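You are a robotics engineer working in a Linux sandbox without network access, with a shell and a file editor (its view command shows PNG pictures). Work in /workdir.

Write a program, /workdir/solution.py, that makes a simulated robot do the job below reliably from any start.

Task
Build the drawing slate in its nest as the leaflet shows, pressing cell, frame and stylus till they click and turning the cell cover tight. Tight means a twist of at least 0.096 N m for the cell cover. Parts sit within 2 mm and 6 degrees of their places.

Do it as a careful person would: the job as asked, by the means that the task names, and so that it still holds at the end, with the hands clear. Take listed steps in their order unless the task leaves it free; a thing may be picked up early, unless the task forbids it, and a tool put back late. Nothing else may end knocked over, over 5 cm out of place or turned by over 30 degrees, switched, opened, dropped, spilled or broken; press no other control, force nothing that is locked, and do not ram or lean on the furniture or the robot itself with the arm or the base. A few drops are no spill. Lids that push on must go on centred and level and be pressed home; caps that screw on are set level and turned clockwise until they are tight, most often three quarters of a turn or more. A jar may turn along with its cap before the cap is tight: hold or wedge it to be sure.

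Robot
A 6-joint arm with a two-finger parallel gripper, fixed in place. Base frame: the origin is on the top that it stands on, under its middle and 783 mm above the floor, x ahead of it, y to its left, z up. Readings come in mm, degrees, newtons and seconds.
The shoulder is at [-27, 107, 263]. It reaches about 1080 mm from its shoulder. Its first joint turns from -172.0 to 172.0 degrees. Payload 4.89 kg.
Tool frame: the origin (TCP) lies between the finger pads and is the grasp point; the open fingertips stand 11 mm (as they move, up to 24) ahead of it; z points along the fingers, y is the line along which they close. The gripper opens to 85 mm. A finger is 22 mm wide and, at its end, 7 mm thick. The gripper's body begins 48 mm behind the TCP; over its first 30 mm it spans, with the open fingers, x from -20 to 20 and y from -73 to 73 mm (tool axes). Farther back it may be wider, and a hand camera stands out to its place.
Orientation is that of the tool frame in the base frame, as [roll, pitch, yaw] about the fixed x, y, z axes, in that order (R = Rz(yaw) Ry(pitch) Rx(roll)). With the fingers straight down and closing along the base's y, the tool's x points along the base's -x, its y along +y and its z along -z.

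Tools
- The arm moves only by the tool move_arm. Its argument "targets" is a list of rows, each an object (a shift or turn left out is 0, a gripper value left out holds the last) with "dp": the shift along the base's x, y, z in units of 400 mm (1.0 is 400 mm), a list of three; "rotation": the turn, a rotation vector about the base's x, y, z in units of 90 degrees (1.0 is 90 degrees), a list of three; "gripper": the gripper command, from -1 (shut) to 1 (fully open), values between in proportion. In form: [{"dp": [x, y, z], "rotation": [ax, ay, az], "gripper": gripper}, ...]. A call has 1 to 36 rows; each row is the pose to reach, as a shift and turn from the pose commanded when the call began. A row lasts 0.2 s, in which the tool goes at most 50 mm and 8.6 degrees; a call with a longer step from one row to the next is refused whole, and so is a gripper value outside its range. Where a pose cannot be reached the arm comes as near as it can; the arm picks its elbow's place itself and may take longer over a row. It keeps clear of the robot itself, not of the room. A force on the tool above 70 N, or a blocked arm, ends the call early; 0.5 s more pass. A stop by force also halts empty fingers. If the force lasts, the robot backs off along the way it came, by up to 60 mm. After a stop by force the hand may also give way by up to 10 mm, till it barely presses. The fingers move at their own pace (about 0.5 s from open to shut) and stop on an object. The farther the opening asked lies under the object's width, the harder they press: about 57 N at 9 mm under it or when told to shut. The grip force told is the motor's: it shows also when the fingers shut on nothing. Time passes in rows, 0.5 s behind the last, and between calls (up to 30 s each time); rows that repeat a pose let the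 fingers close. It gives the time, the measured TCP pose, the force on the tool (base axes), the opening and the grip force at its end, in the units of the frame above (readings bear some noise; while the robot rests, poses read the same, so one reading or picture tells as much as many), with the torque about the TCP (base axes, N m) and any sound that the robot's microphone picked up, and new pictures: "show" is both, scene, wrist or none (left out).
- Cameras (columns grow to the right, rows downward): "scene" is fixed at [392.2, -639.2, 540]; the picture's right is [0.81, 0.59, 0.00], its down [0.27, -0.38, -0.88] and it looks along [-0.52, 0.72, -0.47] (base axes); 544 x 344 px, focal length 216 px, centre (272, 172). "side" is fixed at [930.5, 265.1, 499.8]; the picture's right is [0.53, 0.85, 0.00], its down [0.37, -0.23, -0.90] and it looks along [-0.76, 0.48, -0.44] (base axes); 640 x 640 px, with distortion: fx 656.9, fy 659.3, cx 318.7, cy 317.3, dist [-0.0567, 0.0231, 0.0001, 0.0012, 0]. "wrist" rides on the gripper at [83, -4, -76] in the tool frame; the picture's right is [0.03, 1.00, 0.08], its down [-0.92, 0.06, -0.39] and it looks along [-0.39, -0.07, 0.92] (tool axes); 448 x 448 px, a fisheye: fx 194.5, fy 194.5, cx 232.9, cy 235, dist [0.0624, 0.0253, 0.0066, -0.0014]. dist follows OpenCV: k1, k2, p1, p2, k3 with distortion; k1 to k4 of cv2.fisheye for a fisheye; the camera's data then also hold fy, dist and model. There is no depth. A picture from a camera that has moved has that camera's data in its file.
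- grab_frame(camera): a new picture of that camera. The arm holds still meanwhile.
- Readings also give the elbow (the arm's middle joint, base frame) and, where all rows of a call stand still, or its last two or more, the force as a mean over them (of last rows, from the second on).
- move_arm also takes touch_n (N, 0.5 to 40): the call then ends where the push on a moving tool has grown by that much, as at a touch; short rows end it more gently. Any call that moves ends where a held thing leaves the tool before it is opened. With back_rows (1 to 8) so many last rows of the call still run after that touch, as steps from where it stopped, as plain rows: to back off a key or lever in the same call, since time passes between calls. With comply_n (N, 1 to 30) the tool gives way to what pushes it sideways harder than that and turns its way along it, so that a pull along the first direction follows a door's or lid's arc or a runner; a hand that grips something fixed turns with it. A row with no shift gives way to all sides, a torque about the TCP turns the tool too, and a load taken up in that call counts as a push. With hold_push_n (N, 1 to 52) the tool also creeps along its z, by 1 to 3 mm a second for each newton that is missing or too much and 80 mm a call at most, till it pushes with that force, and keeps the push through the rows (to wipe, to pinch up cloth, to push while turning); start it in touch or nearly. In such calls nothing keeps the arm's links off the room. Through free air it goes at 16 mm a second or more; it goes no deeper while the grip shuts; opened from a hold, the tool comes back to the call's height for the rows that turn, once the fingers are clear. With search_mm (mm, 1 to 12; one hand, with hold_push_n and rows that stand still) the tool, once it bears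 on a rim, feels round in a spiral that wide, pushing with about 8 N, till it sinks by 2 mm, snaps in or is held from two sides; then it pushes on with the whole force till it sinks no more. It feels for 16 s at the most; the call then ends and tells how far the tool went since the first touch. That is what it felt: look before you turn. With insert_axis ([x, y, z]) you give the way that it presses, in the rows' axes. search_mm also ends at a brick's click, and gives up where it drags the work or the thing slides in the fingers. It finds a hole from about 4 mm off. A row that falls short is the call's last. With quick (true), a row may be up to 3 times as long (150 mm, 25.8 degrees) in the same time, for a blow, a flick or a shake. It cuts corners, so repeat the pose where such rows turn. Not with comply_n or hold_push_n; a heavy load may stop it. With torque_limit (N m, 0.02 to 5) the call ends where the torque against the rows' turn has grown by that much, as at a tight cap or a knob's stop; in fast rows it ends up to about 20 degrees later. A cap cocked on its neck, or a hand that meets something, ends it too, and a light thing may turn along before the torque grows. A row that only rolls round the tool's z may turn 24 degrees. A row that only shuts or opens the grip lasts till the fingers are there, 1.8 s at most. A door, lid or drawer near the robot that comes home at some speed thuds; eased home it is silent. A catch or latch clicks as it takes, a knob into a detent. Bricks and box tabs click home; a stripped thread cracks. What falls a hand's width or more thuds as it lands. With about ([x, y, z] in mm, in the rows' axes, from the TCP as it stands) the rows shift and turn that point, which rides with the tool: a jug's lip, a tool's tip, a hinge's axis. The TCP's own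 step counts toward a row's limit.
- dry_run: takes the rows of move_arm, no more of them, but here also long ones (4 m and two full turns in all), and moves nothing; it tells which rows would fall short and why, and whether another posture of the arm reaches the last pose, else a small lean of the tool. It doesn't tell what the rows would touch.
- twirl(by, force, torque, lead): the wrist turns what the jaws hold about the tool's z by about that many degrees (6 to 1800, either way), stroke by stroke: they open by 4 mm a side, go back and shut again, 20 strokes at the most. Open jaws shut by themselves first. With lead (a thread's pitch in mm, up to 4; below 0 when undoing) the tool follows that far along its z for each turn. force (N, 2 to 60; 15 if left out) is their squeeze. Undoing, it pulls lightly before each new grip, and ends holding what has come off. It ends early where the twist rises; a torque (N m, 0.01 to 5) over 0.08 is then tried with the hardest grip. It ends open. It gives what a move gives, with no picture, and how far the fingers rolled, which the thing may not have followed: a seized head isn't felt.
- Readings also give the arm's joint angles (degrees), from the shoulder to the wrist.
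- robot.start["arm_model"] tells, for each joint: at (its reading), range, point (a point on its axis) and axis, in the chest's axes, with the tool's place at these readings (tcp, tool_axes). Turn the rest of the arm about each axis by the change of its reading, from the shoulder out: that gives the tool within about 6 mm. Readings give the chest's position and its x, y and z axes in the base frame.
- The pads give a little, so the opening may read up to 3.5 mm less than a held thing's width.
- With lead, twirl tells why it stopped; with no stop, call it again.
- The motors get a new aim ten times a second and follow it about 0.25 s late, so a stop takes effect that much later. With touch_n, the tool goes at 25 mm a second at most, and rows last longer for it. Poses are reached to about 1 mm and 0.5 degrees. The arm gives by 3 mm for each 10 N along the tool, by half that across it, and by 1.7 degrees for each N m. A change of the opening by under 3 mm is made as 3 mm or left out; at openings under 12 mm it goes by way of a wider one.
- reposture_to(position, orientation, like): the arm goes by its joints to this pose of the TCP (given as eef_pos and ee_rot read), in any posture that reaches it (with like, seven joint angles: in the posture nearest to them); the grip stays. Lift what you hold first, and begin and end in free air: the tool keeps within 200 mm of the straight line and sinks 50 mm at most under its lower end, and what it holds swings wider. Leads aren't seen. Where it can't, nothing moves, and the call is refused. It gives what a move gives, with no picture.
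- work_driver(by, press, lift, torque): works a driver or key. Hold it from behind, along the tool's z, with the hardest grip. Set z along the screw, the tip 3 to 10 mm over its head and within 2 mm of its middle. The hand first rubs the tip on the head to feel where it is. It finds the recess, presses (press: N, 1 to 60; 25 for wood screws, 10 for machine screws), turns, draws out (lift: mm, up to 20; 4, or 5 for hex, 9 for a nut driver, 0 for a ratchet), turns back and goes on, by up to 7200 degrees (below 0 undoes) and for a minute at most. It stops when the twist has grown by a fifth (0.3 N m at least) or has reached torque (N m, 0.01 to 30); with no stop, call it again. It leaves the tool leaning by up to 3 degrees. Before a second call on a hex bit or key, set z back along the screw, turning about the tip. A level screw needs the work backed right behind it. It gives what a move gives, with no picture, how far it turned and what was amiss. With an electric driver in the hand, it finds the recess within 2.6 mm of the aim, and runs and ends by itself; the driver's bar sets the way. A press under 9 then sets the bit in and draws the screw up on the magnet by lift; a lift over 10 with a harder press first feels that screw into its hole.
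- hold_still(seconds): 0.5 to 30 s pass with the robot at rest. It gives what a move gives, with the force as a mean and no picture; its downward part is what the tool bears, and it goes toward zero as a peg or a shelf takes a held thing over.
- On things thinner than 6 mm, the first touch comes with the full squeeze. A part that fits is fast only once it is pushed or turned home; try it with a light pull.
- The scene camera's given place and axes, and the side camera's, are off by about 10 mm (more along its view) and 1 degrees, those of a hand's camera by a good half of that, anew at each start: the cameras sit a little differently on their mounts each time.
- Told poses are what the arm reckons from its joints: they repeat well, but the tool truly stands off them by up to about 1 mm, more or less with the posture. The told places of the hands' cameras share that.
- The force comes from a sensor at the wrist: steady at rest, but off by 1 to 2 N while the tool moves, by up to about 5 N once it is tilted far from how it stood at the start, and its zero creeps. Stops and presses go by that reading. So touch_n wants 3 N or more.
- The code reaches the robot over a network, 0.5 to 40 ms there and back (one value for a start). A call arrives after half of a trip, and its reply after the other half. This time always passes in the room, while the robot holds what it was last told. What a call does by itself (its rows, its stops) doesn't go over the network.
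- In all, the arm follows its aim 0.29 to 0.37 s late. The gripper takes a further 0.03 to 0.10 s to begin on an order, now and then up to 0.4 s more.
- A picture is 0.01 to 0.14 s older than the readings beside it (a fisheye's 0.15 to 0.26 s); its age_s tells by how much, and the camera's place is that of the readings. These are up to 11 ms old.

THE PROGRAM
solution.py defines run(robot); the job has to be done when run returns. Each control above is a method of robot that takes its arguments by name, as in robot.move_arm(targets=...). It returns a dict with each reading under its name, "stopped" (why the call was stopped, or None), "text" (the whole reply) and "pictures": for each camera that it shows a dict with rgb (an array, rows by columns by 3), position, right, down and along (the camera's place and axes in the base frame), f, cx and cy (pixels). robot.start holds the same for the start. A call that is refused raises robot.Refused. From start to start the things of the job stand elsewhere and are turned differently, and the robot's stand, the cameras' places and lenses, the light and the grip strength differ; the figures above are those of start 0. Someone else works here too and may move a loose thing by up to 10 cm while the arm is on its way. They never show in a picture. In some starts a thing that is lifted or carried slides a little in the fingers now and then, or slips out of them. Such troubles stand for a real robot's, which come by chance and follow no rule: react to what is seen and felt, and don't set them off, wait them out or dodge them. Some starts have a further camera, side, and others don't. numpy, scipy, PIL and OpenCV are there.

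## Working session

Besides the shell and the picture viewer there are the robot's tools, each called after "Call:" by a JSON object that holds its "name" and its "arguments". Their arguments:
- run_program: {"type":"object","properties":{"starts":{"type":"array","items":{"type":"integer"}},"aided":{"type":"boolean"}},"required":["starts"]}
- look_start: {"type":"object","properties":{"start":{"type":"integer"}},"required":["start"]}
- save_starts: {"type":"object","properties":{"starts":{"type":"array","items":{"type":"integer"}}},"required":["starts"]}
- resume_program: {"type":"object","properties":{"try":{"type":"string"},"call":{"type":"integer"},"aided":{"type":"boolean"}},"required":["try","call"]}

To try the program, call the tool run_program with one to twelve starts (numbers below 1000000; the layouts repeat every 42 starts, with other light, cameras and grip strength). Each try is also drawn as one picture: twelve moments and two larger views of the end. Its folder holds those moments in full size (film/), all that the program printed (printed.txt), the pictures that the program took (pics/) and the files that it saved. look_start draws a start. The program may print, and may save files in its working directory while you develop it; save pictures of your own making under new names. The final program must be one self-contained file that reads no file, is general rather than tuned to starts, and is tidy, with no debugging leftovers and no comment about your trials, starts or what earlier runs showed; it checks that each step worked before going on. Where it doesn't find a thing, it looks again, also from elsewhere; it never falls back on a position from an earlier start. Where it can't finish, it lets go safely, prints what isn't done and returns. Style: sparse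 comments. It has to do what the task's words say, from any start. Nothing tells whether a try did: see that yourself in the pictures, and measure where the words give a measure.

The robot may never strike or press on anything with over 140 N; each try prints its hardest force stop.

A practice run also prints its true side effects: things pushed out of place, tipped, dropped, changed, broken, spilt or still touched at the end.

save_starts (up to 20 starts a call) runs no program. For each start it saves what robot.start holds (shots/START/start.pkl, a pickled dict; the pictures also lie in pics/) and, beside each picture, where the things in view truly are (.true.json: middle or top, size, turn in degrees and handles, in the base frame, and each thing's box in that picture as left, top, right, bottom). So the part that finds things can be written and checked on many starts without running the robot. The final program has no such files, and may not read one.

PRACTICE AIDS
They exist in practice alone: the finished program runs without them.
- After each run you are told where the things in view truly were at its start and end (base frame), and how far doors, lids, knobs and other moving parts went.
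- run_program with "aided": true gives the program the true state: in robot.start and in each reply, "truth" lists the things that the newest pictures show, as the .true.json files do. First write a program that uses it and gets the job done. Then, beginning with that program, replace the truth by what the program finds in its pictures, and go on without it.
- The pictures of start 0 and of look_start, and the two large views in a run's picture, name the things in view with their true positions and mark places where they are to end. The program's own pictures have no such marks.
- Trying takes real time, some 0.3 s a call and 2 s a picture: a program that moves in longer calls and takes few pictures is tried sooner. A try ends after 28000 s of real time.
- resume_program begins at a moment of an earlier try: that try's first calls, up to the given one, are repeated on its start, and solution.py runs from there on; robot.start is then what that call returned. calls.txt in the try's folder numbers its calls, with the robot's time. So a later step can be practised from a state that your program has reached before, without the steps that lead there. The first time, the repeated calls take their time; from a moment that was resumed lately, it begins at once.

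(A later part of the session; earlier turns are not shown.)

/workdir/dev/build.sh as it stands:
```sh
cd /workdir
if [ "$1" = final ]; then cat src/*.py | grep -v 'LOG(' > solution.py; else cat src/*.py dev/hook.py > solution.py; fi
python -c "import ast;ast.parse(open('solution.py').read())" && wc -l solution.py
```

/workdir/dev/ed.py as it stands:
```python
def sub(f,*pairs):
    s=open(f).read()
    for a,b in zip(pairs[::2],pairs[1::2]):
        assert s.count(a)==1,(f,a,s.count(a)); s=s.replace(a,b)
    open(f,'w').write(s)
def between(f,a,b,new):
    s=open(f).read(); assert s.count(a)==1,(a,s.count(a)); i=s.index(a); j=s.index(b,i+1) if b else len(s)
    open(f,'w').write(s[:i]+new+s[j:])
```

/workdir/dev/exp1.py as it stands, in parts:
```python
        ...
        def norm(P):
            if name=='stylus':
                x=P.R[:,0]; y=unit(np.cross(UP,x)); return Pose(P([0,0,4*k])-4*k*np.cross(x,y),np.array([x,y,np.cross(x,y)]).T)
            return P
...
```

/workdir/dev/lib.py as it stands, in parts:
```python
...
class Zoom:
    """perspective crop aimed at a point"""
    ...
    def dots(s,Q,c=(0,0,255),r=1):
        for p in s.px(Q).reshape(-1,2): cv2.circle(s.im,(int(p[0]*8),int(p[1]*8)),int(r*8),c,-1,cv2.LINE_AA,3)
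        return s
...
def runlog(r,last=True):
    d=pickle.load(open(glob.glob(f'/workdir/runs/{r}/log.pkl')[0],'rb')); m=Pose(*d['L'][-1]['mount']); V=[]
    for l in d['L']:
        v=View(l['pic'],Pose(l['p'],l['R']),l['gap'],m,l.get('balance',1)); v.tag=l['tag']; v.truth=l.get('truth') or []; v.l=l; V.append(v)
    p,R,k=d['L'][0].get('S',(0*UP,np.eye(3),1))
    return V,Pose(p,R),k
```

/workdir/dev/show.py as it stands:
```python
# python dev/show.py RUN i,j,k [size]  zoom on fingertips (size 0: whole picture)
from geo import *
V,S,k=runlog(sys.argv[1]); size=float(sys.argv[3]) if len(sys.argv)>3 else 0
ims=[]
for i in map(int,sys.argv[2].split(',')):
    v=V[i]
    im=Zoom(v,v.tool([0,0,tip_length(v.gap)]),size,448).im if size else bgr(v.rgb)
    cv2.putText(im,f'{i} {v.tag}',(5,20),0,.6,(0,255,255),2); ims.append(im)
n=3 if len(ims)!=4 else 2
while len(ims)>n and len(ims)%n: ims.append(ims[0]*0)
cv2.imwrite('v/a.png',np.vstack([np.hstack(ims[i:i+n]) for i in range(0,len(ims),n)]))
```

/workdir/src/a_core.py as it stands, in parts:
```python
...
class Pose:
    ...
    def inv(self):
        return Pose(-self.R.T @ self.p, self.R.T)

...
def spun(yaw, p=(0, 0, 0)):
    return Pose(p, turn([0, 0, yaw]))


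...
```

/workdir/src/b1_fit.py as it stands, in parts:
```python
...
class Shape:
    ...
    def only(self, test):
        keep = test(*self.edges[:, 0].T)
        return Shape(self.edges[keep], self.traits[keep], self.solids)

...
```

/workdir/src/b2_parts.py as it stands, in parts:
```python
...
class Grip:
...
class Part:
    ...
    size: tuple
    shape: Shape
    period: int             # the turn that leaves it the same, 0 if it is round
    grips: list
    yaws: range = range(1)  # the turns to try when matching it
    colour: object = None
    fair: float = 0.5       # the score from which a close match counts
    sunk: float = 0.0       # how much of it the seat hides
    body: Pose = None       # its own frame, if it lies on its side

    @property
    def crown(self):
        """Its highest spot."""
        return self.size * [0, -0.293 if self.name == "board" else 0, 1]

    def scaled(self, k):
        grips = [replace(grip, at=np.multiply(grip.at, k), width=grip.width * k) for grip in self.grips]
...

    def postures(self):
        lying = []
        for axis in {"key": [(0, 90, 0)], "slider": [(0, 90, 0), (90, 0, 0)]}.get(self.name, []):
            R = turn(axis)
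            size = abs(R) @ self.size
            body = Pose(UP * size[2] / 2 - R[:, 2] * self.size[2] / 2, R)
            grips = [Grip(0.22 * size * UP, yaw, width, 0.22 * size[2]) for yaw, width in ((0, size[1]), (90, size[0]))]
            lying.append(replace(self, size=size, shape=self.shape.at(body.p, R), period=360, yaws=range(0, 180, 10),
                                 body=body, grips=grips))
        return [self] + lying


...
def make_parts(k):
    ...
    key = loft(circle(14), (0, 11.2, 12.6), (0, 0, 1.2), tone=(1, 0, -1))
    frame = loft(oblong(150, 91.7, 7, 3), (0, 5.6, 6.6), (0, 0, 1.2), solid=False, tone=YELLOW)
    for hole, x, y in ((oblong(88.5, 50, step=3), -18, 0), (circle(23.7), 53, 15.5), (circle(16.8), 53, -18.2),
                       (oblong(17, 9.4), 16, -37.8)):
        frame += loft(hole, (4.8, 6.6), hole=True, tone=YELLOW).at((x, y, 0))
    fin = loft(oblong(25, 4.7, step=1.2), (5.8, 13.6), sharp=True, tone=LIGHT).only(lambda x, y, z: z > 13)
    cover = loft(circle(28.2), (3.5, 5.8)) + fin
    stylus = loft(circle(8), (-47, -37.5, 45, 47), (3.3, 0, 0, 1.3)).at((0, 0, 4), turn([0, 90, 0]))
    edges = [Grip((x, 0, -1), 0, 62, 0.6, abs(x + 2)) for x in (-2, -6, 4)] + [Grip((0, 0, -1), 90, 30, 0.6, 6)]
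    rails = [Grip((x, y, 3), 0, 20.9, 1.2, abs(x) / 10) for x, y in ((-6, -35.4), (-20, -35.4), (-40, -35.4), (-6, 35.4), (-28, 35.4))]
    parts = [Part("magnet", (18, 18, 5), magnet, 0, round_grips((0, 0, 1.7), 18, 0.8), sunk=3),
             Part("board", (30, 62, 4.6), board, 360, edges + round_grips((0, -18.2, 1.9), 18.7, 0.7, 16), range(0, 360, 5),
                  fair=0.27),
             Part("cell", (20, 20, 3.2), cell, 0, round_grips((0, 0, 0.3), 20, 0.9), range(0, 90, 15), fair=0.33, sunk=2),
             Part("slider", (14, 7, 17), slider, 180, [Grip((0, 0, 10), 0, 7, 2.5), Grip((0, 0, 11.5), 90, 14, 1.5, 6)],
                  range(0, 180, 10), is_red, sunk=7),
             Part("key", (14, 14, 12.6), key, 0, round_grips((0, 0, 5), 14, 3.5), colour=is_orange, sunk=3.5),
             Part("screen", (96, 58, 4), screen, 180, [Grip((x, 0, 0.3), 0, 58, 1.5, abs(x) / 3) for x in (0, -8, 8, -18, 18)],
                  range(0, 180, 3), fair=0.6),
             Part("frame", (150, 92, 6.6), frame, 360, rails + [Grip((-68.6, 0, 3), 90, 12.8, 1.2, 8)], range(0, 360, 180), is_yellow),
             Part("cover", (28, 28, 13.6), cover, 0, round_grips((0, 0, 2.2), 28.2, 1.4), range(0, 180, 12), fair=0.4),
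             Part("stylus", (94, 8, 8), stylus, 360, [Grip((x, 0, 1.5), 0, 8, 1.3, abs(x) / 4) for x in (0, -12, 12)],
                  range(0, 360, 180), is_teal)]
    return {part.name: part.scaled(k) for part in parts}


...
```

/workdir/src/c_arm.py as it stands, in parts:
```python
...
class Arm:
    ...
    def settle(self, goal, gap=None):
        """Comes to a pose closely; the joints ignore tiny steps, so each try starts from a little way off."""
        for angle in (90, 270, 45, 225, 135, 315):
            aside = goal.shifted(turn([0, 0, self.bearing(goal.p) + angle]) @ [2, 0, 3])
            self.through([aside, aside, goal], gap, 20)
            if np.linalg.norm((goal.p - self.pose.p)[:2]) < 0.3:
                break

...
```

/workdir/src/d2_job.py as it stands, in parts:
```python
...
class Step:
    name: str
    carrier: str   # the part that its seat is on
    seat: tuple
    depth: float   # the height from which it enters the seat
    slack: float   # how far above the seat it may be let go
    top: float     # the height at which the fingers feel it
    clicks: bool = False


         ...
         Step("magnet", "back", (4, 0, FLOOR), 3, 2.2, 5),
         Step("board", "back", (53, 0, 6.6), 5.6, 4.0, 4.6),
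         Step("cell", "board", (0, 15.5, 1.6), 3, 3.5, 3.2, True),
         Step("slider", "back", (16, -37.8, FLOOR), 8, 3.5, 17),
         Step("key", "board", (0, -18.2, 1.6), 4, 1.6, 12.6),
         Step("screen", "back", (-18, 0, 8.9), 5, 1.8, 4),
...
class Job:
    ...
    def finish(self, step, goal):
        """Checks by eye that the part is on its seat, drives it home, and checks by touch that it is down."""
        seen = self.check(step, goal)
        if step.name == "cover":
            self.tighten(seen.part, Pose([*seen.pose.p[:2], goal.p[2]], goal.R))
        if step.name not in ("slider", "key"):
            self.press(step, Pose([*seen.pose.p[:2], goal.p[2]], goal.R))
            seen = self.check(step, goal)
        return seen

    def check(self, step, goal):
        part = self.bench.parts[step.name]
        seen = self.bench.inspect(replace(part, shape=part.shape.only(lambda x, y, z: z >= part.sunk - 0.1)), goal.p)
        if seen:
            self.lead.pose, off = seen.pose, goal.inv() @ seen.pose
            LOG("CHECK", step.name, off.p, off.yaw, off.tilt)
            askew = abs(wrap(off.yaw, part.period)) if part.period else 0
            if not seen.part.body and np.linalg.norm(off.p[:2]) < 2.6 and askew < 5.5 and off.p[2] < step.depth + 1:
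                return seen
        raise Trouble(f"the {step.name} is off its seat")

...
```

Call:
{"name": "run_program", "arguments": {"starts": [1,3], "aided": true}}

```text
start 1: the program ran to its end; ended at 1003 s after 537 calls; force stops 0; side effects: none; picture: runs/024_start1/film.png
truly, at the start (base frame, mm): round magnet middle [331.0, 836.0, 6.0], turned -132.0 degrees; round magnet middle [293.0, 744.0, 6.0], turned -123.0 degrees; slate circuit board middle [128.0, 551.0, 6.0], turned 83.0 degrees; erase key middle [246.0, 796.0, -3.0], turned -107.0 degrees; lock slider middle [228.0, 608.0, -2.0], turned -64.0 degrees; screen panel middle [110.0, 448.0, 6.0], turned -112.0 degrees; coin cell middle [259.0, 651.0, 5.0], turned 67.0 degrees; slate frame middle [50.0, 557.0, 7.0], turned -110.0 degrees; cell cover middle [353.0, 747.0, -3.0], turned 25.0 degrees; stylus middle [277.0, 500.0, -6.0], turned 49.0 degrees; front shell middle [-176.0, 604.0, 1.0], turned 79.0 degrees; battery middle [-159.0, 647.0, 0.0], turned -99.0 degrees; toy handle number two middle [-171.0, 648.0, -3.0], turned -99.0 degrees; foam tray middle [-532.0, 536.0, 15.0], turned -100.0 degrees; slate parts board middle [82.0, 497.0, -1.0], turned 78.0 degrees; foam tray middle [-486.0, 784.0, 15.0], turned -101.0 degrees
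truly, at the end (base frame, mm): round magnet middle [155.0, 788.0, 7.0], turned 155.0 degrees; round magnet middle [145.0, 748.0, 5.0], turned -62.0 degrees; slate circuit board middle [160.0, 806.0, 18.0], turned 77.0 degrees; erase key middle [246.0, 796.0, -3.0], turned -107.0 degrees; lock slider middle [228.0, 608.0, -2.0], turned -64.0 degrees; screen panel middle [110.0, 448.0, 6.0], turned -112.0 degrees; coin cell middle [259.0, 651.0, 5.0], turned 67.0 degrees; slate frame middle [50.0, 557.0, 7.0], turned -110.0 degrees; cell cover middle [353.0, 747.0, -3.0], turned 25.0 degrees; stylus middle [277.0, 500.0, -6.0], turned 49.0 degrees; small parts board middle [303.0, 770.0, -3.0], turned 71.0 degrees; slate back middle [154.0, 785.0, 9.0], turned 76.0 degrees; slate parts board middle [82.0, 497.0, -1.0], turned 78.0 degrees; slate leaflet middle [216.0, 1079.0, 129.0], turned 77.0 degrees; toy handle number two middle [-171.0, 648.0, -3.0], turned -99.0 degrees; front shell middle [-176.0, 604.0, 1.0], turned 79.0 degrees
Stopped: the board was not found. Not done: board, cell, slider, key, screen, frame, cover, stylus.
troubles 4

start 3: the program ran to its end; ended at 731 s after 439 calls; force stops 0; side effects: none; picture: runs/024_start3/film.png
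truly, at the start (base frame, mm): round magnet middle [777.0, -63.0, 14.0], turned 24.0 degrees; round magnet middle [948.0, 52.0, 14.0], turned 41.0 degrees; slate circuit board middle [622.0, -76.0, 15.0], turned -144.0 degrees; erase key middle [983.0, 69.0, 11.0], turned -82.0 degrees; lock slider middle [661.0, 24.0, 8.0], turned -137.0 degrees; screen panel middle [522.0, -133.0, 15.0], turned -167.0 degrees; coin cell middle [859.0, -6.0, 13.0], turned 14.0 degrees; slate frame middle [499.0, -13.0, 19.0], turned -71.0 degrees; cell cover middle [958.0, -7.0, 6.0], turned -149.0 degrees; stylus middle [712.0, -140.0, 3.0], turned 62.0 degrees; slate parts board middle [548.0, -79.0, 8.0], turned 27.0 degrees; slate back middle [744.0, 95.0, 13.0], turned 31.0 degrees; small parts board middle [880.0, 10.0, 6.0], turned 33.0 degrees; battery middle [449.0, 237.0, 9.0], turned -145.0 degrees
truly, at the end (base frame, mm): round magnet middle [747.0, 96.0, 12.0], turned 85.0 degrees; round magnet middle [712.0, 75.0, 12.0], turned 85.0 degrees; slate circuit board middle [786.0, 120.0, 16.0], turned 32.0 degrees; erase key middle [795.0, 105.0, 21.0], turned -95.0 degrees; lock slider middle [775.0, 72.0, 17.0], turned -150.0 degrees; screen panel middle [729.0, 86.0, 17.0], turned -149.0 degrees; coin cell middle [779.0, 132.0, 17.0], turned 36.0 degrees; slate frame middle [744.0, 94.0, 22.0], turned 31.0 degrees; cell cover middle [779.0, 132.0, 29.0], turned -150.0 degrees; stylus middle [712.0, -140.0, 3.0], turned 62.0 degrees; slate back middle [744.0, 94.0, 13.0], turned 31.0 degrees; small parts board middle [880.0, 10.0, 6.0], turned 33.0 degrees; slate leaflet middle [1018.0, 278.0, 131.0], turned 30.0 degrees; battery middle [714.0, 432.0, 9.0],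 turned -154.0 degrees; front shell middle [671.0, 421.0, 9.0], turned 24.0 degrees; slate parts board middle [548.0, -79.0, 8.0], turned 27.0 degrees
do[0])
    ~~~~~~~~~~~~^^^^^^^^^^^^^^
  File "solution.py", line 1100, in install
    seen = self.finish(step, goal)
  File "solution.py", line 1297, in finish
    self.tighten(seen.part, Pose([*seen.pose.p[:2], goal.p[2]], goal.R))
    ~~~~~~~~~~~~^^^^^^^^^^^^^^^^^^^^^^^^^^^^^^^^^^^^^^^^^^^^^^^^^^^^^^^^
  File "solution.py", line 1340, in tighten
    arm, width = self.arm, part.grips[0, 4]
                           ~~~~~~~~~~^^^^^^
TypeError: list indices must be integers or slices, not tuple

troubles 2
```

```bash
cd /workdir && cat > dev/lg.sh <<'E'
# sh dev/lg.sh RUN [from-time] [to-time]
awk -v a=${2:-0} -v b=${3:-99999} '$1>=a && $1<=b' /workdir/runs/$1/log.txt | sed 's/ False//; s/ -\?0\.00 tilt/ t/; s/\(\.[0-9]\)[0-9]/\1/g; s/\[ /[/g; s/ \]/]/g' | cut -c1-150
E
sh dev/lg.sh 024_start1 215 480; echo; sh dev/lg.sh 024_start3 212 | grep -v 'CHECK'
```

```text
  215 #30 press magnet -0.0
  215 #30 HEIGHT magnet -0.0 
  224 #32 inspect magnet [3.5 -0.4 2.7] -76.8 6.4 [0.7 0.6] | err [0.1 -0.4 -0.2] t 0
  224 #32 CHECK magnet [-0.2 -0.4 0.4] -76.8 6.4
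  230 #34 inspect board [-205.3 -28.0 5.1] 6.4 0.0 [0.6 0.6] | err [0.2 0.6 -1.2] 0.2 tilt 0
  230 #34 choose 36.6 28.0 [0. 1.6 24.6] lean 24.0 yaw -90.0
  240 #34 felt 0.8
  244 #35 pre [0. -0.0 0.8] [0.6 0.5 0.3] | err [0.2 0.6 -0.4] 0.1 tilt 0
  258 #36 grip [-0.1 0. 0.3] -0.0 41.7 | hand [7.9 0.1 -3.4] -90 tilt 0
  262 #37 carried -0.0 | hand [7.0 -0.2 -3.4] -91 tilt 0
  266 #37 poke 0 0 [-1.5 -0.0 -2.4] [-0.9, 0.3, -1.3]
  275 #38 TROUBLE board the board is off its seat
  358 #56 inspect board [76.4 1.3 16.7] 6.6 15.6 [0.4 0.4] | err [-0.4 0.3 -0.4] -0.4 tilt 17
  358 #56 choose 33.9 57.9 [1.3 0. 19.7] lean 12.0 yaw -0.0
  363 #57 pre [0.0 0. -0.1] [0.5 0.3 0.5] | err [-0.2 0.2 -0.6] 0.1 tilt 17
  368 #58 grip [0.1 -0. 0.7] 0.2 41.0 | hand [4.6 0.1 -3.7] 180 tilt 17
  372 #59 carried 0.2 | hand [4.6 -0.1 -3.8] -180 tilt 1
  383 #59 poke 0 0 [-1.9 -0.3 -11.3] [-0.3, 0.8, 2.2]
  394 #59 poke 1.2 0 [-1.3 -0.0 -11.4] [-0.1, -0.4, 2.4]
  404 #59 poke -1.2 0 [-2.9 0.0 -10.2] [-1.5, 0.5, 1.2]
  415 #59 poke 0 1.1 [-2.5 0.8 -9.7] [1.7, 0.3, 0.8]
  424 #60 TROUBLE board the board is off its seat

  214 #32 inspect magnet [3.3 -0.2 3.2] -30.9 0.0 [0.6 0.6] | err [-0.1 -0.8 0.0] t 0
  221 #34 inspect board [-192.3 -83.2 3.8] -174.9 0.0 [0.7 0.6] | err [0.1 0.1 -2.1] 0.1 tilt 0
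  221 #34 choose 19.8 57.5 [-1.8 0. 18.5] lean 0.0 yaw 0.0
  232 #34 felt 1.7
  235 #35 pre [-0.1 0.2 1.7] [0.6 0.4 0.5] | err [-0.0 0.4 -0.4] 0.7 tilt 0
  240 #36 grip [-0.4 -0. -1.5] -5.1 2.3 | hand [-0.1 0.2 -15.0] -180 tilt 26
  240 #36 TROUBLE board the board was not gripped
  250 #38 inspect board [-192.1 -83.3 4.1] -174.7 0.0 [0.7 0.6] | err [0.2 -0.8 -1.8] 0.3 tilt 0
  250 #38 choose 33.1 17.3 [0. -16.9 26.1] lean 0.0 yaw 45.0
  258 #38 felt 1.2
  260 #39 pre [-0.0 0.3 1.2] [0.6 0.5 0.6] | err [0.2 -0.5 -0.6] 1.0 tilt 0
  268 #39 touched -0.3
  273 #40 grip [0.4 -0. 0.0] 1.0 37.0 | hand [-12.8 11.8 -1.0] 135 tilt 0
  281 #41 carried 0.7 | hand [-12.4 12.1 -0.6] 135 tilt 0
  292 #41 poke 0 0 [0.3 0.6 -5.8] [0.4, 0.5, 0.7]
  304 #41 poke 1.2 0 [1.3 -0.1 -5.7] [0.0, 0.4, 0.9]
  308 #41 poke -1.2 0 [-0.9 0. -0.7] [0.6, 0.7, 0.6]
  324 #43 inspect board [49.3 0.3 5.9] 1.4 0.0 [0.5 0.5] | err [-0.1 -0.5 -1.4] 0.5 tilt 0
  332 #43 press board 0.7
  332 #43 HEIGHT board 0.7 
  346 #45 inspect board [49.9 0.1 6.0] 1.5 0.0 [0.6 0.4] | err [0.5 -0.4 -1.4] 0.6 tilt 0
  352 #47 inspect cell [46.4 -145.6 3.9] -17.6 0.0 [0.8 0.7] | err [-0.2 -0.0 -1.1] t 0
  352 #47 choose 6.6 18.5 [0. 0. 24.6] lean 0.0 yaw -43.4
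  360 #47 felt 1.0
  363 #48 pre [-0.0 0.0 1.] [0.8 0.6 0.7] | err [-0.2 -0.0 -0.1] t 0
  368 #49 grip [-0.0 0. 0.0] -0.1 30.8 | hand [-0.1 0.0 -1.4] -134 tilt 0
  372 #50 carried -0.1 | hand [0.2 0.3 -1.6] -135 tilt 0
  378 #50 poke 0 0 [-0.2 0.1 -3.0] [0.7, 0.4, 0.8]
  390 #52 inspect cell [49.6 13.9 9.1] 3.6 0.0 [0.8 0.9] | err [0.1 -0.7 -0.8] t 0
  397 #52 press cell 1.8
  399 #52 push 8 1.5 
  401 #52 push 14 0.4 snap
  403 #52 HEIGHT cell 0.7 snap
  412 #54 inspect cell [49.0 14.1 7.9] 3.6 0.0 [0.8 0.9] | err [0.5 0.1 -1.1] t 0
  416 #56 inspect slider [-106.8 -18. -8.1] 11.9 0.0 [0.9 0.8] | err [0.5 0.1 -1.5] 0.0 tilt 0
  416 #56 choose 1.4 6.5 [0. 0. 33.6] lean 0.0 yaw 0.0
  422 #57 pre [-0.0 0.0 -0.2] [0.9 0.8 0.8] | err [0.5 0.1 -1.8] -0.6 tilt 0
  435 #58 grip [-0.9 -0. -0.1] 0.3 53.4 | hand [0.6 -0.3 -0.3] 0 tilt 3
  439 #59 carried 0.3 | hand [0.8 -0.1 -0.7] 0 tilt 2
  452 #59 poke 0 0 [-0.3 0.0 -0.4] [0.3, 0.9, 1.2]
  462 #61 inspect slider [15.3 -34.9 2.8] 1.9 4.8 [0.8 0.7] True | err [-0.4 -0.3 -1.1] -178.0 tilt 0
  462 #61 TROUBLE slider the slider is off its seat
  469 #63 inspect slider [15.5 -35.2 3.3] 0.3 3.4 [0.8 0.7] | err [-0. -0.0 0.6] 0.4 tilt 0
  469 #63 choose 9.1 6.5 [0. 0. 33.6] lean 0.0 yaw 0.0
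  474 #64 pre [-0.0 0.0 -0.] [0.8 0.7 0.4] | err [-0.0 -0.0 0.6] -0.5 tilt 0
  483 #65 grip [-0.4 0. 0.2] -0.0 52.9 | hand [0.2 -0.6 0.8] 1 tilt 5
  486 #66 carried -0.0 | hand [0.6 -0.4 0.9] 0 tilt 2
  493 #66 poke 0 0 [-0.4 0.1 -0.6] [0.4, 1.6, 0.8]
  503 #68 inspect slider [15.3 -34.6 2.4] -0.3 0.0 [0.8 0.7] | err [-0.1 0. -0.2] -0.2 tilt 0
  512 #70 inspect key [190.6 -145.7 -1.3] 58.7 0.0 [0.8 0.7] | err [-0.6 -0.6 -0.3] t 0
  512 #70 choose 12.7 13.0 [-0. -1.0 29.5] lean 6.0 yaw -43.4
  516 #71 pre [-0.1 0.1 0.2] [0.7 0.8 0.7] | err [-0.7 -0.5 -0.1] t 0
  523 #72 grip [0.4 0. -0.1] -0.3 33.2 | hand [2.3 0.3 -0.9] 98 tilt 0
  529 #73 carried -0.3 | hand [2.5 -0.0 -1.4] 98 tilt 0
  541 #73 poke 0 0 [-0.3 -0.1 -0.6] [0.4, 0.9, 0.6]
  555 #75 inspect key [50.5 -17.0 7.9] 14.3 0.0 [0.8 0.8] | err [-0.0 0.2 -0.7] t 0
  561 #77 inspect screen [-307.2 -80.6 4.6] -17.8 0.5 [0.9 0.8] | err [0.3 -0. -1.4] 0.2 tilt 0
  561 #77 choose 1.8 53.8 [0. 0. 20.5] lean 0.0 yaw 0.0
  564 #78 pre [-0.0 0.0 -0.0] [0.9 0.8 0.9] | err [0.2 0.0 -1.5] 0.1 tilt 0
  571 #79 grip [0.3 0. 0.3] 0.4 31.9 | hand [-0.0 -0.0 -3.3] 0 tilt 0
  576 #80 carried 0.4 | hand [-0.6 0.0 -3.2] 0 tilt 0
  588 #80 poke 0 0 [-0.3 0.0 0.4] [0.2, 0.9, 1.1]
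  598 #82 inspect screen [-16.8 0.1 6.9] -0.1 1.1 [0.9 0.9] | err [0.3 0.1 -1.5] -0.0 tilt 0
  606 #82 press screen 0.3
  606 #82 HEIGHT screen 0.3 
  614 #84 inspect screen [-16.8 0.1 7.6] -0.1 1.1 [0.9 0.8] | err [-0.5 0.1 -0.9] -0.0 tilt 0
  618 #86 inspect frame [-265.9 34.2 5.5] -102.3 0.5 [0.8 0.7] | err [-0.5 -0.2 -0.3] -0.3 tilt 0
  618 #86 choose 3.5 19.4 [-5.5 32.8 27.0] lean 0.0 yaw 0.0
  622 #87 pre [-0. 0.0 0.0] [0.8 0.7 0.6] | err [-0.5 -0.1 -0.2] -0.3 tilt 0
  632 #88 grip [0.0 -0. 0.1] -0.2 31.6 | hand [-5.2 -32.9 -3.7] -180 tilt 0
  638 #89 carried -0.2 | hand [-5.7 -33.7 -3.2] 180 tilt 0
  643 #89 poke 0 0 [0.2 0.1 -1.2] [-0.1, 1.4, 1.1]
  653 #91 inspect frame [-0.5 0.0 10.8] 0.0 0.6 [0.7 0.7] | err [-0.7 -0.4 0.5] 0.1 tilt 0
  660 #91 press frame 1.7
  662 #91 push 8 1.2 
  664 #91 push 14 0.9 
  666 #91 push 20 -0.2 snap
  668 #91 HEIGHT frame 0.4 snap
  676 #93 inspect frame [-0.3 0.2 9.7] 0.0 0.3 [0.7 0.7] | err [-0.6 -0.1 0.4] 0.1 tilt 0
  683 #95 inspect cover [130.8 -198.0 -7.8] -0.5 0.0 [0.7 0.7] | err [0.0 -0.3 -1.2] t 0
  683 #95 choose 0.3 26.1 [0. 0. 25.9] lean 0.0 yaw -44.9
  688 #96 pre [-0.0 -0.2 -0.3] [0.7 0.7 0.6] | err [0.0 -0.5 -1.6] t 0
  702 #97 grip [-0.0 0. 0.3] 0.3 31.7 | hand [0.1 -0.0 -6.2] 44 tilt 1
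  708 #98 carried 0.3 | hand [0.1 -0.3 -6.2] 44 tilt 1
  720 #98 poke 0 0 [-1.1 -0.0 -1.4] [0.1, 1.5, 1.0]
  731 #100 inspect cover [49.2 13.9 14.2] 0.0 0.0 [0.8 0.6] | err [-0.2 0.1 -1.9] t 0
```

```bash
cd /workdir && awk '{print}' runs/024_start1/calls.txt | sed -n '150,162p' | cut -c1-260; echo; grep -n ' 23[5-9]\.\| 24[0-1]\.' runs/024_start3/calls.txt | cut -c1-260; cat > dev/t.py <<'E'
from geo import *
ims=[]
V,S,k=runlog('024_start1')
for i in (37,38): ims.append(Zoom(V[i],S([50,0,5]),130,500).im)
ims.append(Zoom(V[36],S([-205,-28,5]),130,500).im)
V,S,k=runlog('024_start3')
P=make_parts(k)
for i in (36,76,85): ims.append(Zoom(V[i],S([-192,-83,5]),110,500).dots((S@spun(-174.8,(-192.3,-83.2,5.5)))(P['board'].shape.edges[:,0]),r=.5).im)
cv2.imwrite('v/a.png',np.vstack([np.hstack(ims[:3]),np.hstack(ims[3:6])]))
E
python dev/t.py
```

```text
150 269.1 s move_arm
151 270.5 s move_arm
152 274.9 s move_arm
153 274.9 s grab_frame
154 278.3 s move_arm
155 279.2 s move_arm
156 280.9 s move_arm
157 280.9 s grab_frame
158 285.1 s move_arm
159 285.2 s grab_frame
160 287.5 s move_arm
161 287.5 s grab_frame
162 289.9 s move_arm

136:136 236.6 s move_arm
137:137 238.6 s move_arm
138:138 240.0 s move_arm
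139:139 240.0 s grab_frame
140:140 241.4 s move_arm
```

View /workdir/v/a.png

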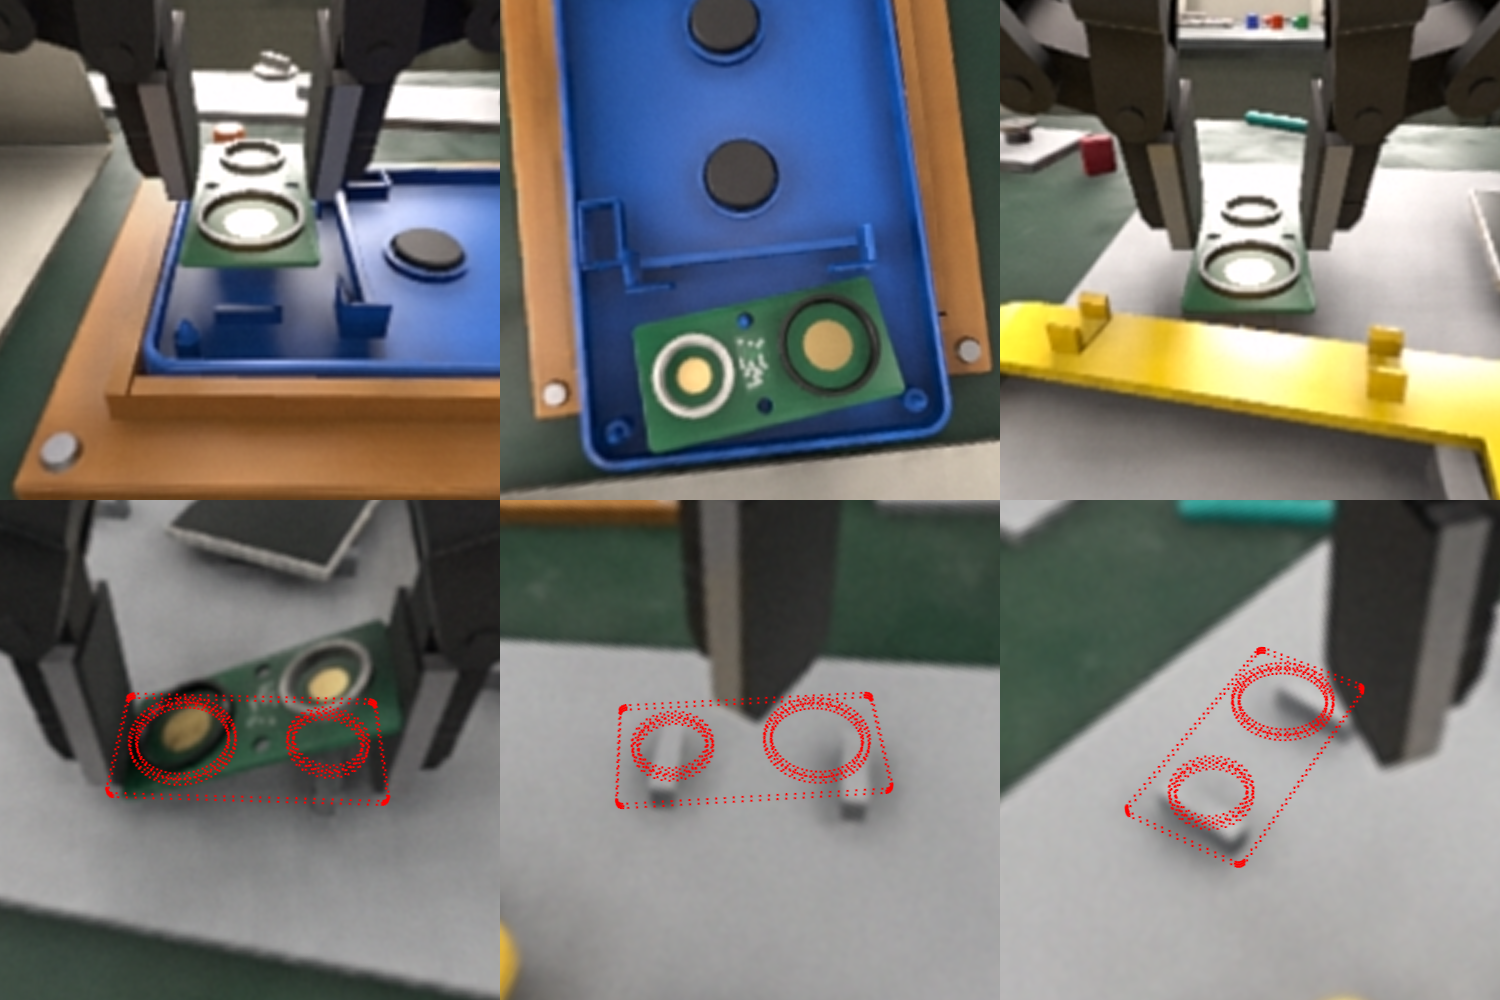

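```bash
cd /workdir
cat > dev/e.py <<'E'
from ed import *
sub('src/b2_parts.py',
'''[Grip((x, 0, -1), 0, 62, 0.6, abs(x + 2)) for x in (-2, -6, 4)] + [Grip((0, 0, -1), 90, 30, 0.6, 6)]''','''[Grip((x, 0, -2.3), 0, 62, 1.5, abs(x + 4)) for x in (-4, -8, 0)]''',
'Grip((x, 0, 0.3), 0, 58, 1.5,','Grip((x, 0, -1), 0, 58, 2.5,',
'''        for axis in {"key": [(0, 90, 0)], "slider": [(0, 90, 0), (90, 0, 0)]}.get(self.name, []):
''','''        for axis in self.falls:
''',
'''    body: Pose = None       # its own''','''    falls: tuple = ()       # the turns that lay it on a side
    body: Pose = None       # its own''',
'is_red, sunk=7),','is_red, sunk=7, falls=((0, 90, 0), (90, 0, 0))),',
'colour=is_orange, sunk=3.5),','colour=is_orange, sunk=3.5, falls=((0, 90, 0),)),',
'''    def postures(self):''','''    def seated(self):
        return replace(self, shape=self.shape.only(lambda x, y, z: z >= self.sunk - 0.1), falls=())

    def postures(self):''')
sub('src/c_arm.py','''        for angle in (90, 270, 45, 225, 135, 315):''','''        for count, angle in enumerate((90, 270, 45, 225, 135, 315, 0, 180)):''','[:2]) < 0.3:\n                break','[:2]) < 0.3 + 0.05 * count:\n                break')
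sub('src/d2_job.py','part.grips[0, 4]','part.grips[0].width',
'replace(part, shape=part.shape.only(lambda x, y, z: z >= part.sunk - 0.1))','part.seated()',
'''            if not seen.part.body and np.linalg.norm(off.p[:2]) < 2.6 and askew < 5.5 and off.p[2] < step.depth + 1:
''','''            high = step.depth + 1 if step.top else 2.3
            if np.linalg.norm(off.p[:2]) < 2.6 and askew < 5.5 and -3.5 < off.p[2] < high:
''',
'8, 3.5, 17)','8, 3.5)','4, 1.6, 12.6)','4, 1.8)','''    top: float     # the height at which the fingers feel it''','''    top: float = 0  # the height at which the fingers feel it, if they do''',
'''        if step.name not in ("slider", "key"):
''','''        if step.top:
''','(53, 0, 6.6)','(53, 0, 7.1)')
E
python dev/e.py; sh dev/build.sh
```

```text
1450 solution.py
```

Call:
{"name": "run_program", "arguments": {"starts": [1,3], "aided": true}}

```text
start 1: the program ran to its end; ended at 877 s after 482 calls; force stops 0; side effects: none; picture: runs/025_start1/film.png
truly, at the start (base frame, mm): round magnet middle [331.0, 836.0, 6.0], turned -132.0 degrees; round magnet middle [293.0, 744.0, 6.0], turned -123.0 degrees; slate circuit board middle [128.0, 551.0, 6.0], turned 83.0 degrees; erase key middle [246.0, 796.0, -3.0], turned -107.0 degrees; lock slider middle [228.0, 608.0, -2.0], turned -64.0 degrees; screen panel middle [110.0, 448.0, 6.0], turned -112.0 degrees; coin cell middle [259.0, 651.0, 5.0], turned 67.0 degrees; slate frame middle [50.0, 557.0, 7.0], turned -110.0 degrees; cell cover middle [353.0, 747.0, -3.0], turned 25.0 degrees; stylus middle [277.0, 500.0, -6.0], turned 49.0 degrees; front shell middle [-176.0, 604.0, 1.0], turned 79.0 degrees; battery middle [-159.0, 647.0, 0.0],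 turned -99.0 degrees; toy handle number two middle [-171.0, 648.0, -3.0], turned -99.0 degrees; foam tray middle [-532.0, 536.0, 15.0], turned -100.0 degrees; slate parts board middle [82.0, 497.0, -1.0], turned 78.0 degrees; foam tray middle [-486.0, 784.0, 15.0], turned -101.0 degrees
truly, at the end (base frame, mm): round magnet middle [149.0, 762.0, 3.0], turned 155.0 degrees; round magnet middle [139.0, 722.0, 3.0], turned -61.0 degrees; slate circuit board middle [160.0, 806.0, 7.0], turned 76.0 degrees; erase key middle [176.0, 802.0, 12.0], turned -150.0 degrees; lock slider middle [186.0, 765.0, 8.0], turned -103.0 degrees; screen panel middle [144.0, 742.0, 8.0], turned -103.0 degrees; coin cell middle [146.0, 810.0, 8.0], turned 59.0 degrees; slate frame middle [148.0, 758.0, 13.0], turned 77.0 degrees; cell cover middle [146.0, 810.0, 17.0], turned -57.0 degrees; stylus middle [111.0, 750.0, 18.0], turned 77.0 degrees; slate back middle [148.0, 758.0, 4.0], turned 77.0 degrees; small parts board middle [303.0, 770.0, -3.0], turned 71.0 degrees; slate leaflet middle [213.0, 1078.0, 129.0], turned 76.0 degrees; slate parts board middle [82.0, 497.0, -1.0], turned 78.0 degrees; battery middle [-113.0, 973.0, 0.0], turned -108.0 degrees; front shell middle [-135.0, 933.0, 1.0], turned 70.0 degrees
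troubles 0

start 3: the program ran to its end; ended at 643 s after 381 calls; force stops 0; side effects: slate key on the floor; picture: runs/025_start3/film.png
truly, at the start (base frame, mm): round magnet middle [777.0, -63.0, 14.0], turned 24.0 degrees; round magnet middle [948.0, 52.0, 14.0], turned 41.0 degrees; slate circuit board middle [622.0, -76.0, 15.0], turned -144.0 degrees; erase key middle [983.0, 69.0, 11.0], turned -82.0 degrees; lock slider middle [661.0, 24.0, 8.0], turned -137.0 degrees; screen panel middle [522.0, -133.0, 15.0], turned -167.0 degrees; coin cell middle [859.0, -6.0, 13.0], turned 14.0 degrees; slate frame middle [499.0, -13.0, 19.0], turned -71.0 degrees; cell cover middle [958.0, -7.0, 6.0], turned -149.0 degrees; stylus middle [712.0, -140.0, 3.0], turned 62.0 degrees; slate parts board middle [548.0, -79.0, 8.0], turned 27.0 degrees; slate back middle [744.0, 95.0, 13.0], turned 31.0 degrees; small parts board middle [880.0, 10.0, 6.0], turned 33.0 degrees; battery middle [449.0, 237.0, 9.0], turned -145.0 degrees
truly, at the end (base frame, mm): round magnet middle [747.0, 97.0, 12.0], turned 111.0 degrees; round magnet middle [712.0, 75.0, 12.0], turned 88.0 degrees; slate circuit board middle [787.0, 120.0, 16.0], turned 31.0 degrees; erase key middle [657.0, -228.0, -774.0], turned -79.0 degrees; lock slider middle [775.0, 72.0, 17.0], turned -149.0 degrees; screen panel middle [522.0, -133.0, 15.0], turned -167.0 degrees; coin cell middle [779.0, 133.0, 17.0], turned 32.0 degrees; slate frame middle [499.0, -13.0, 19.0], turned -71.0 degrees; cell cover middle [958.0, -7.0, 6.0], turned -149.0 degrees; stylus middle [712.0, -140.0, 3.0], turned 62.0 degrees; slate back middle [744.0, 95.0, 13.0], turned 31.0 degrees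; slate parts board middle [548.0, -79.0, 8.0], turned 27.0 degrees; small parts board middle [880.0, 10.0, 6.0], turned 33.0 degrees; battery middle [449.0, 237.0, 9.0], turned -145.0 degrees; toy handle number two middle [443.0, 246.0, 6.0], turned -145.0 degrees; front shell middle [407.0, 220.0, 9.0], turned 33.0 degrees
Stopped: the key was not found. Not done: key, screen, frame, cover, stylus.
troubles 3
```

```bash
cd /workdir; sh dev/lg.sh 025_start1 690; echo; sh dev/lg.sh 025_start3 220 | grep 'TROUBLE\|key\|carried\|grip\|choose\|HEI\|vote'; python dev/show.py 025_start3 $(grep TROUBLE runs/025_start3/log.txt | tail -1 | sed 's/.*#\([0-9]*\).*/\1/' | awk '{print $1-2","$1-1","$1","$1+1","$1+5","$1+6}')
```

```text
  694 #89 stroke 41 5.0 -0.1 [-0.8, -0.1, 0.2] [0.0, -0.1, -0.0] 0.0
  706 #89 turned 240.0 2.1 [-0.0, -0.0, 0.0] snap 
  720 #89 stroke 41 5.0 -8.8 [-0.8, -1.5, 7.8] [-0.2, -0.0, 0.0] 0.0
  730 #89 turned 360.0 4.7 [-0.0, -0.1, 0.0] snap 
  744 #89 stroke 41 5.0 -4.3 [-1.2, -2.5, 5.9] [0.0, -0.1, 0.0] 0.0
  754 #89 turned 480.0 4.4 [-0.0, -0.1, 0.0] snap stopped in row 7: the held thing left the tool; the commande
  772 #89 stroke 41 5.0 -6.0 [-0.7, -0.2, 0.3] [0.0, -0.0, 0.0] 0.0
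  777 #89 twist 6 0.0
  778 #89 twist 7 0.1
  779 #89 twist 8 0.1
  781 #89 twist 9 -0.0
  782 #89 twist 10 -0.0
  784 #89 twist 11 0.0
  786 #89 twist 12 -0.0
  788 #89 twist 13 0.2
  788 #89 turned 519.0 5.0 [-0.0, -0.1, 0.2] snap stopped in row 10: the torque grew by the amount asked; the
  800 #89 press cover -0.2
  800 #89 HEIGHT cover -0.2 
  810 #91 inspect cover [49.8 13.6 12.6] 45.4 0.0 [0.7 0.5] | err [0.6 -0.2 -0.2] t 0
  810 #91 CHECK cover [-0.0 -0.4 -0.4] 45.4 0.0
  816 #93 inspect stylus [-222.1 -184.3 -7.0] -27.5 0.2 [0.8 0.3] | err [0.4 0.2 0.1] 0.4 tilt 0
  816 #93 choose 0.0 7.4 [0. 0. 25.8] lean 0.0 yaw 0.0
  819 #94 pre [-0.0 0.3 -0.6] [0.6 0.6 0.6] | err [0.3 0.5 -0.4] -0.0 tilt 0
  831 #95 grip [-0.1 0. -0.1] -0.1 53.6 | hand [0.8 -0.6 -2.6] -180 tilt 3
  836 #96 carried -0.1 | hand [0.3 -0.5 -2.4] -180 tilt 3
  844 #96 poke 0 0 [-0.3 0.5 0.2] [-1.0, 0.2, 1.4]
  854 #98 inspect stylus [-15.9 33.2 15.8] -0.1 0.2 [0.8 0.7] | err [-0.2 0.0 -0.7] -0.1 tilt 7
  854 #98 CHECK stylus [0.4 0.0 -0.2] -0.1 0.2
  862 #98 press stylus -0.2
  864 #98 push 8 -0.4 snap
  866 #98 HEIGHT stylus -0.0 snap
  872 #100 inspect stylus [-15.8 33.6 15.6] -0.1 0.1 [0.9 0.8] | err [0.3 0.1 -0.9] -0.1 tilt 7
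  872 #100 CHECK stylus [0.4 0.4 -0.4] -0.1 0.1

  224 #34 HEIGHT magnet 0.2 
  238 #38 choose 7.2 57.5 [-3.7 0. 17.3] lean 0.0 yaw 0.0
  257 #40 grip [-0.1 0. 0.0] 0.5 41.9 | hand [-3.6 0.2 -4.5] 179 tilt 0
  265 #41 carried 0.5 | hand [-4.1 0.3 -4.2] -180 tilt 0
  294 #43 HEIGHT board 0.2 
  300 #44 TROUBLE board the board is off its seat
  312 #46 choose 20.6 57.5 [-3.7 0. 17.3] lean 0.0 yaw 0.0
  329 #48 grip [0.3 0. -0.] 0.5 42.3 | hand [-4.5 0.4 -4.5] 179 tilt 0
  332 #49 carried 0.5 | hand [-4.2 0.6 -4.1] 179 tilt 0
  364 #51 HEIGHT board 0.3 
  384 #55 choose 2.0 18.5 [0. 0. 24.6] lean 0.0 yaw -45.8
  407 #57 grip [0.1 -0. 0.3] -0.1 31.8 | hand [-0.1 0.3 -1.6] -134 tilt 0
  411 #58 carried -0.1 | hand [-0.4 0.0 -2.1] -134 tilt 0
  448 #60 HEIGHT cell 0.7 snap
  462 #64 choose 1.4 6.4 [0. 0. 33.6] lean 0.0 yaw 0.0
  480 #66 grip [0.0 -0. 0.5] 0.3 52.7 | hand [-0.2 -0.1 -0.9] 0 tilt 2
  483 #67 carried 0.0 | hand [0.3 -0.1 -1.] 0 tilt 2
  514 #71 inspect key [190.7 -145.6 -1.7] -30.0 0.0 [0.8 0.7] | err [-0.6 -0.7 -0.6] t 0
  514 #71 choose 12.9 12.9 [1.0 0. 29.5] lean 6.0 yaw -0.8
  524 #73 grip [0.0 0. -0.0] -0.2 33.5 | hand [2.6 0.3 -1.4] 97 tilt 0
  525 #73 TROUBLE key stopped in row 5: the held thing left the tool; the commanded pose is now the measured one
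```

View /workdir/runs/025_start1/film.png

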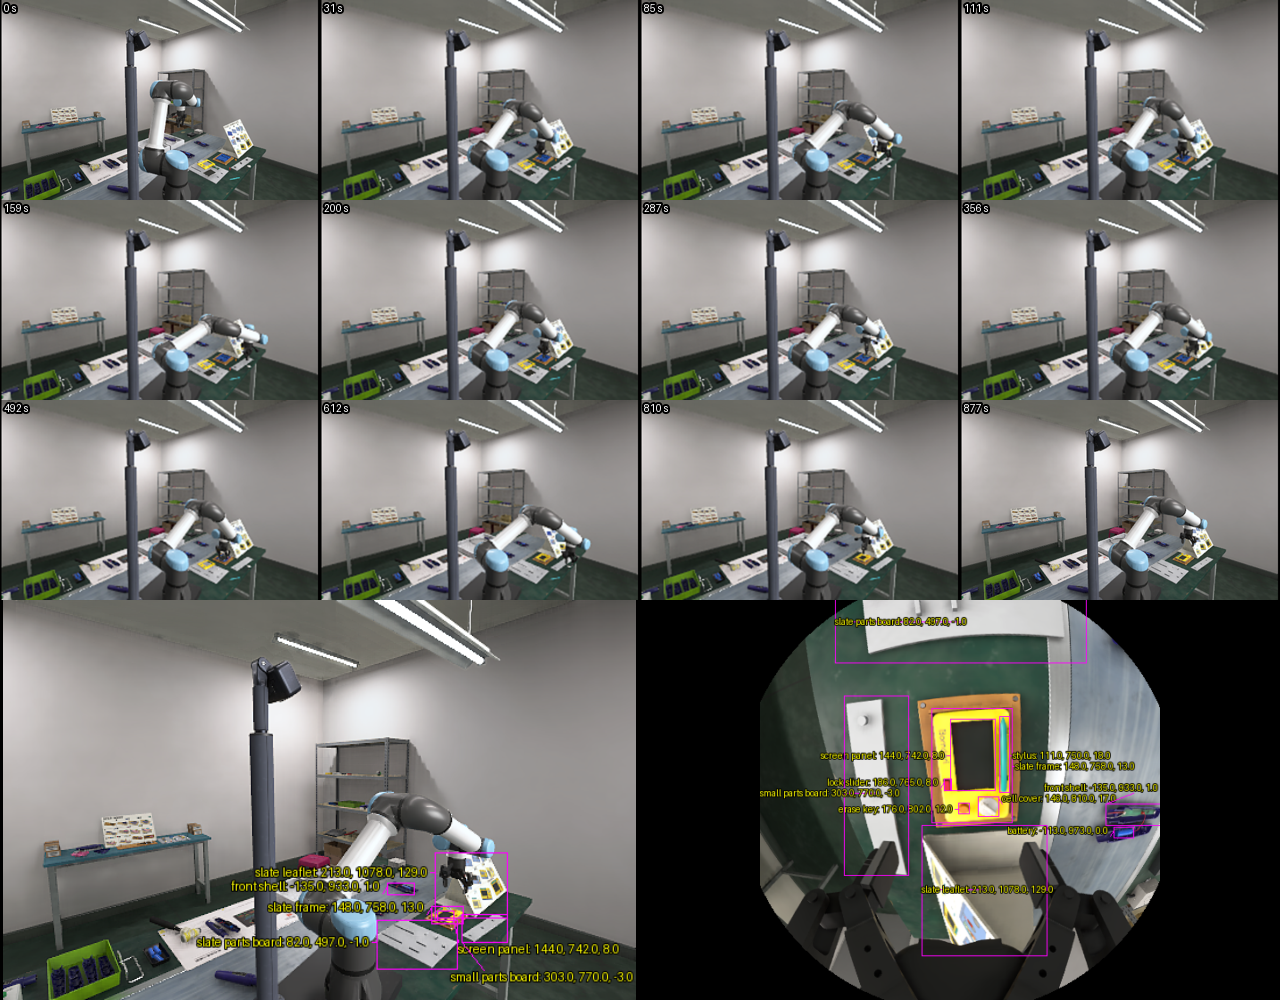

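```bash
cd /workdir && cat > dev/trk.py <<'E'
# python dev/trk.py RUN name : truth track of a thing in S frame
from geo import *
V,S,k=runlog(sys.argv[1]); last=None
for i,v in enumerate(V):
    T=[t for t in v.truth if sys.argv[2] in t['name']]
    if T and T!=last: print(i,v.tag,*[(S.inv()(t['centre']).round(1).tolist(),t['yaw'],t['tilt']) for t in T]); last=T
E
python dev/trk.py 025_start3 'erase key'; python dev/trk.py 025_start1 leaflet; grep ' 52[3-9]\.\| 53[0-9]\.' runs/025_start3/calls.txt; sh dev/lg.sh 025_start3 280 312;  sh dev/lg.sh 025_start3 0 200 | grep -B4 TROUB; sh dev/lg.sh 025_start1 600 694
```

```text
0  ([191.6, -145.4, 4.8], -82.0, 0)
74  ([-239.5, -231.5, -781.0], -79.0, 90)
1  ([328.1, 5.6, 131.1], 77.0, 0)
59  ([326.0, 10.3, 131.1], 75.0, 0)
88  ([326.5, 8.3, 131.1], 76.0, 0)
303 523.7 s move_arm
304 523.7 s grab_frame
305 525.2 s move_arm
306 526.6 s move_arm
307 527.8 s move_arm
308 533.0 s move_arm
309 533.0 s grab_frame
310 537.0 s move_arm
311 537.0 s grab_frame
312 538.9 s move_arm
313 538.9 s grab_frame
  285 #43 inspect board [49.4 0.2 5.3] -0.3 0.0 [0.6 0.5] | err [0.0 -0.5 -2.1] -0.2 tilt 0
  285 #43 CHECK board [0.2 0.2 -1.2] -0.3 0.1
  294 #43 press board 0.2
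  294 #43 HEIGHT board 0.2 
  300 #44 TROUBLE board the board is off its seat
  312 #46 inspect board [49.9 0.2 5.4] -0.0 0.0 [0.6 0.5] | err [0.5 -0.3 -1.9] -0.0 tilt 0
  312 #46 choose 20.6 57.5 [-3.7 0. 17.3] lean 0.0 yaw 0.0
  142 #25 choose 1.8 16.7 [0. 0. 25.9] lean 0.0 yaw -15.0
  150 #25 felt 1.3
  153 #26 pre [-0.6 0.3 1.3] [0.3 0.7 0.7] | err [-0.6 0.1 0.0] t 0
  170 #27 grip [-0.2 0. -2.7] -5.9 0.0 | hand [-1.7 -4.7 1.9] -121 tilt 13
  170 #27 TROUBLE magnet the magnet was not gripped
  605 #84 inspect cover [36.2 -202.4 -8.1] -52.0 0.0 [0.7 0.6] | err [0.0 0.9 -1.1] t 0
  605 #84 choose 1.1 26.3 [0. 0. 25.9] lean 0.0 yaw -59.9
  608 #85 pre [-0.0 -0.0 -0.0] [0.7 0.6 0.6] | err [0.0 0.8 -1.2] t 0
  626 #86 grip [-0.6 -0. 0.2] -0.1 36.3 | hand [1.5 0.0 -5.8] 135 tilt 1
  630 #87 carried -0.1 | hand [0.7 -0.1 -6.2] 135 tilt 2
  634 #87 poke 0 0 [-0.1 0.2 -0.9] [-0.8, 0.2, 1.1]
  648 #89 inspect cover [49.6 14.3 15.2] 75.8 0.0 [0.7 0.5] | err [-0.1 -0.3 0.3] t 0
  648 #89 CHECK cover [-0.2 0.3 2.1] 75.8 0.0
  663 #89 stroke 41 5.0 -0.4 [-0.2, -0.2, 0.5] [0.0, -0.0, 0.0] 0.0
  676 #89 turned 120.0 1.7 [-0.0, -0.0, 0.0] snap 
  694 #89 stroke 41 5.0 -0.1 [-0.8, -0.1, 0.2] [0.0, -0.1, -0.0] 0.0
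```

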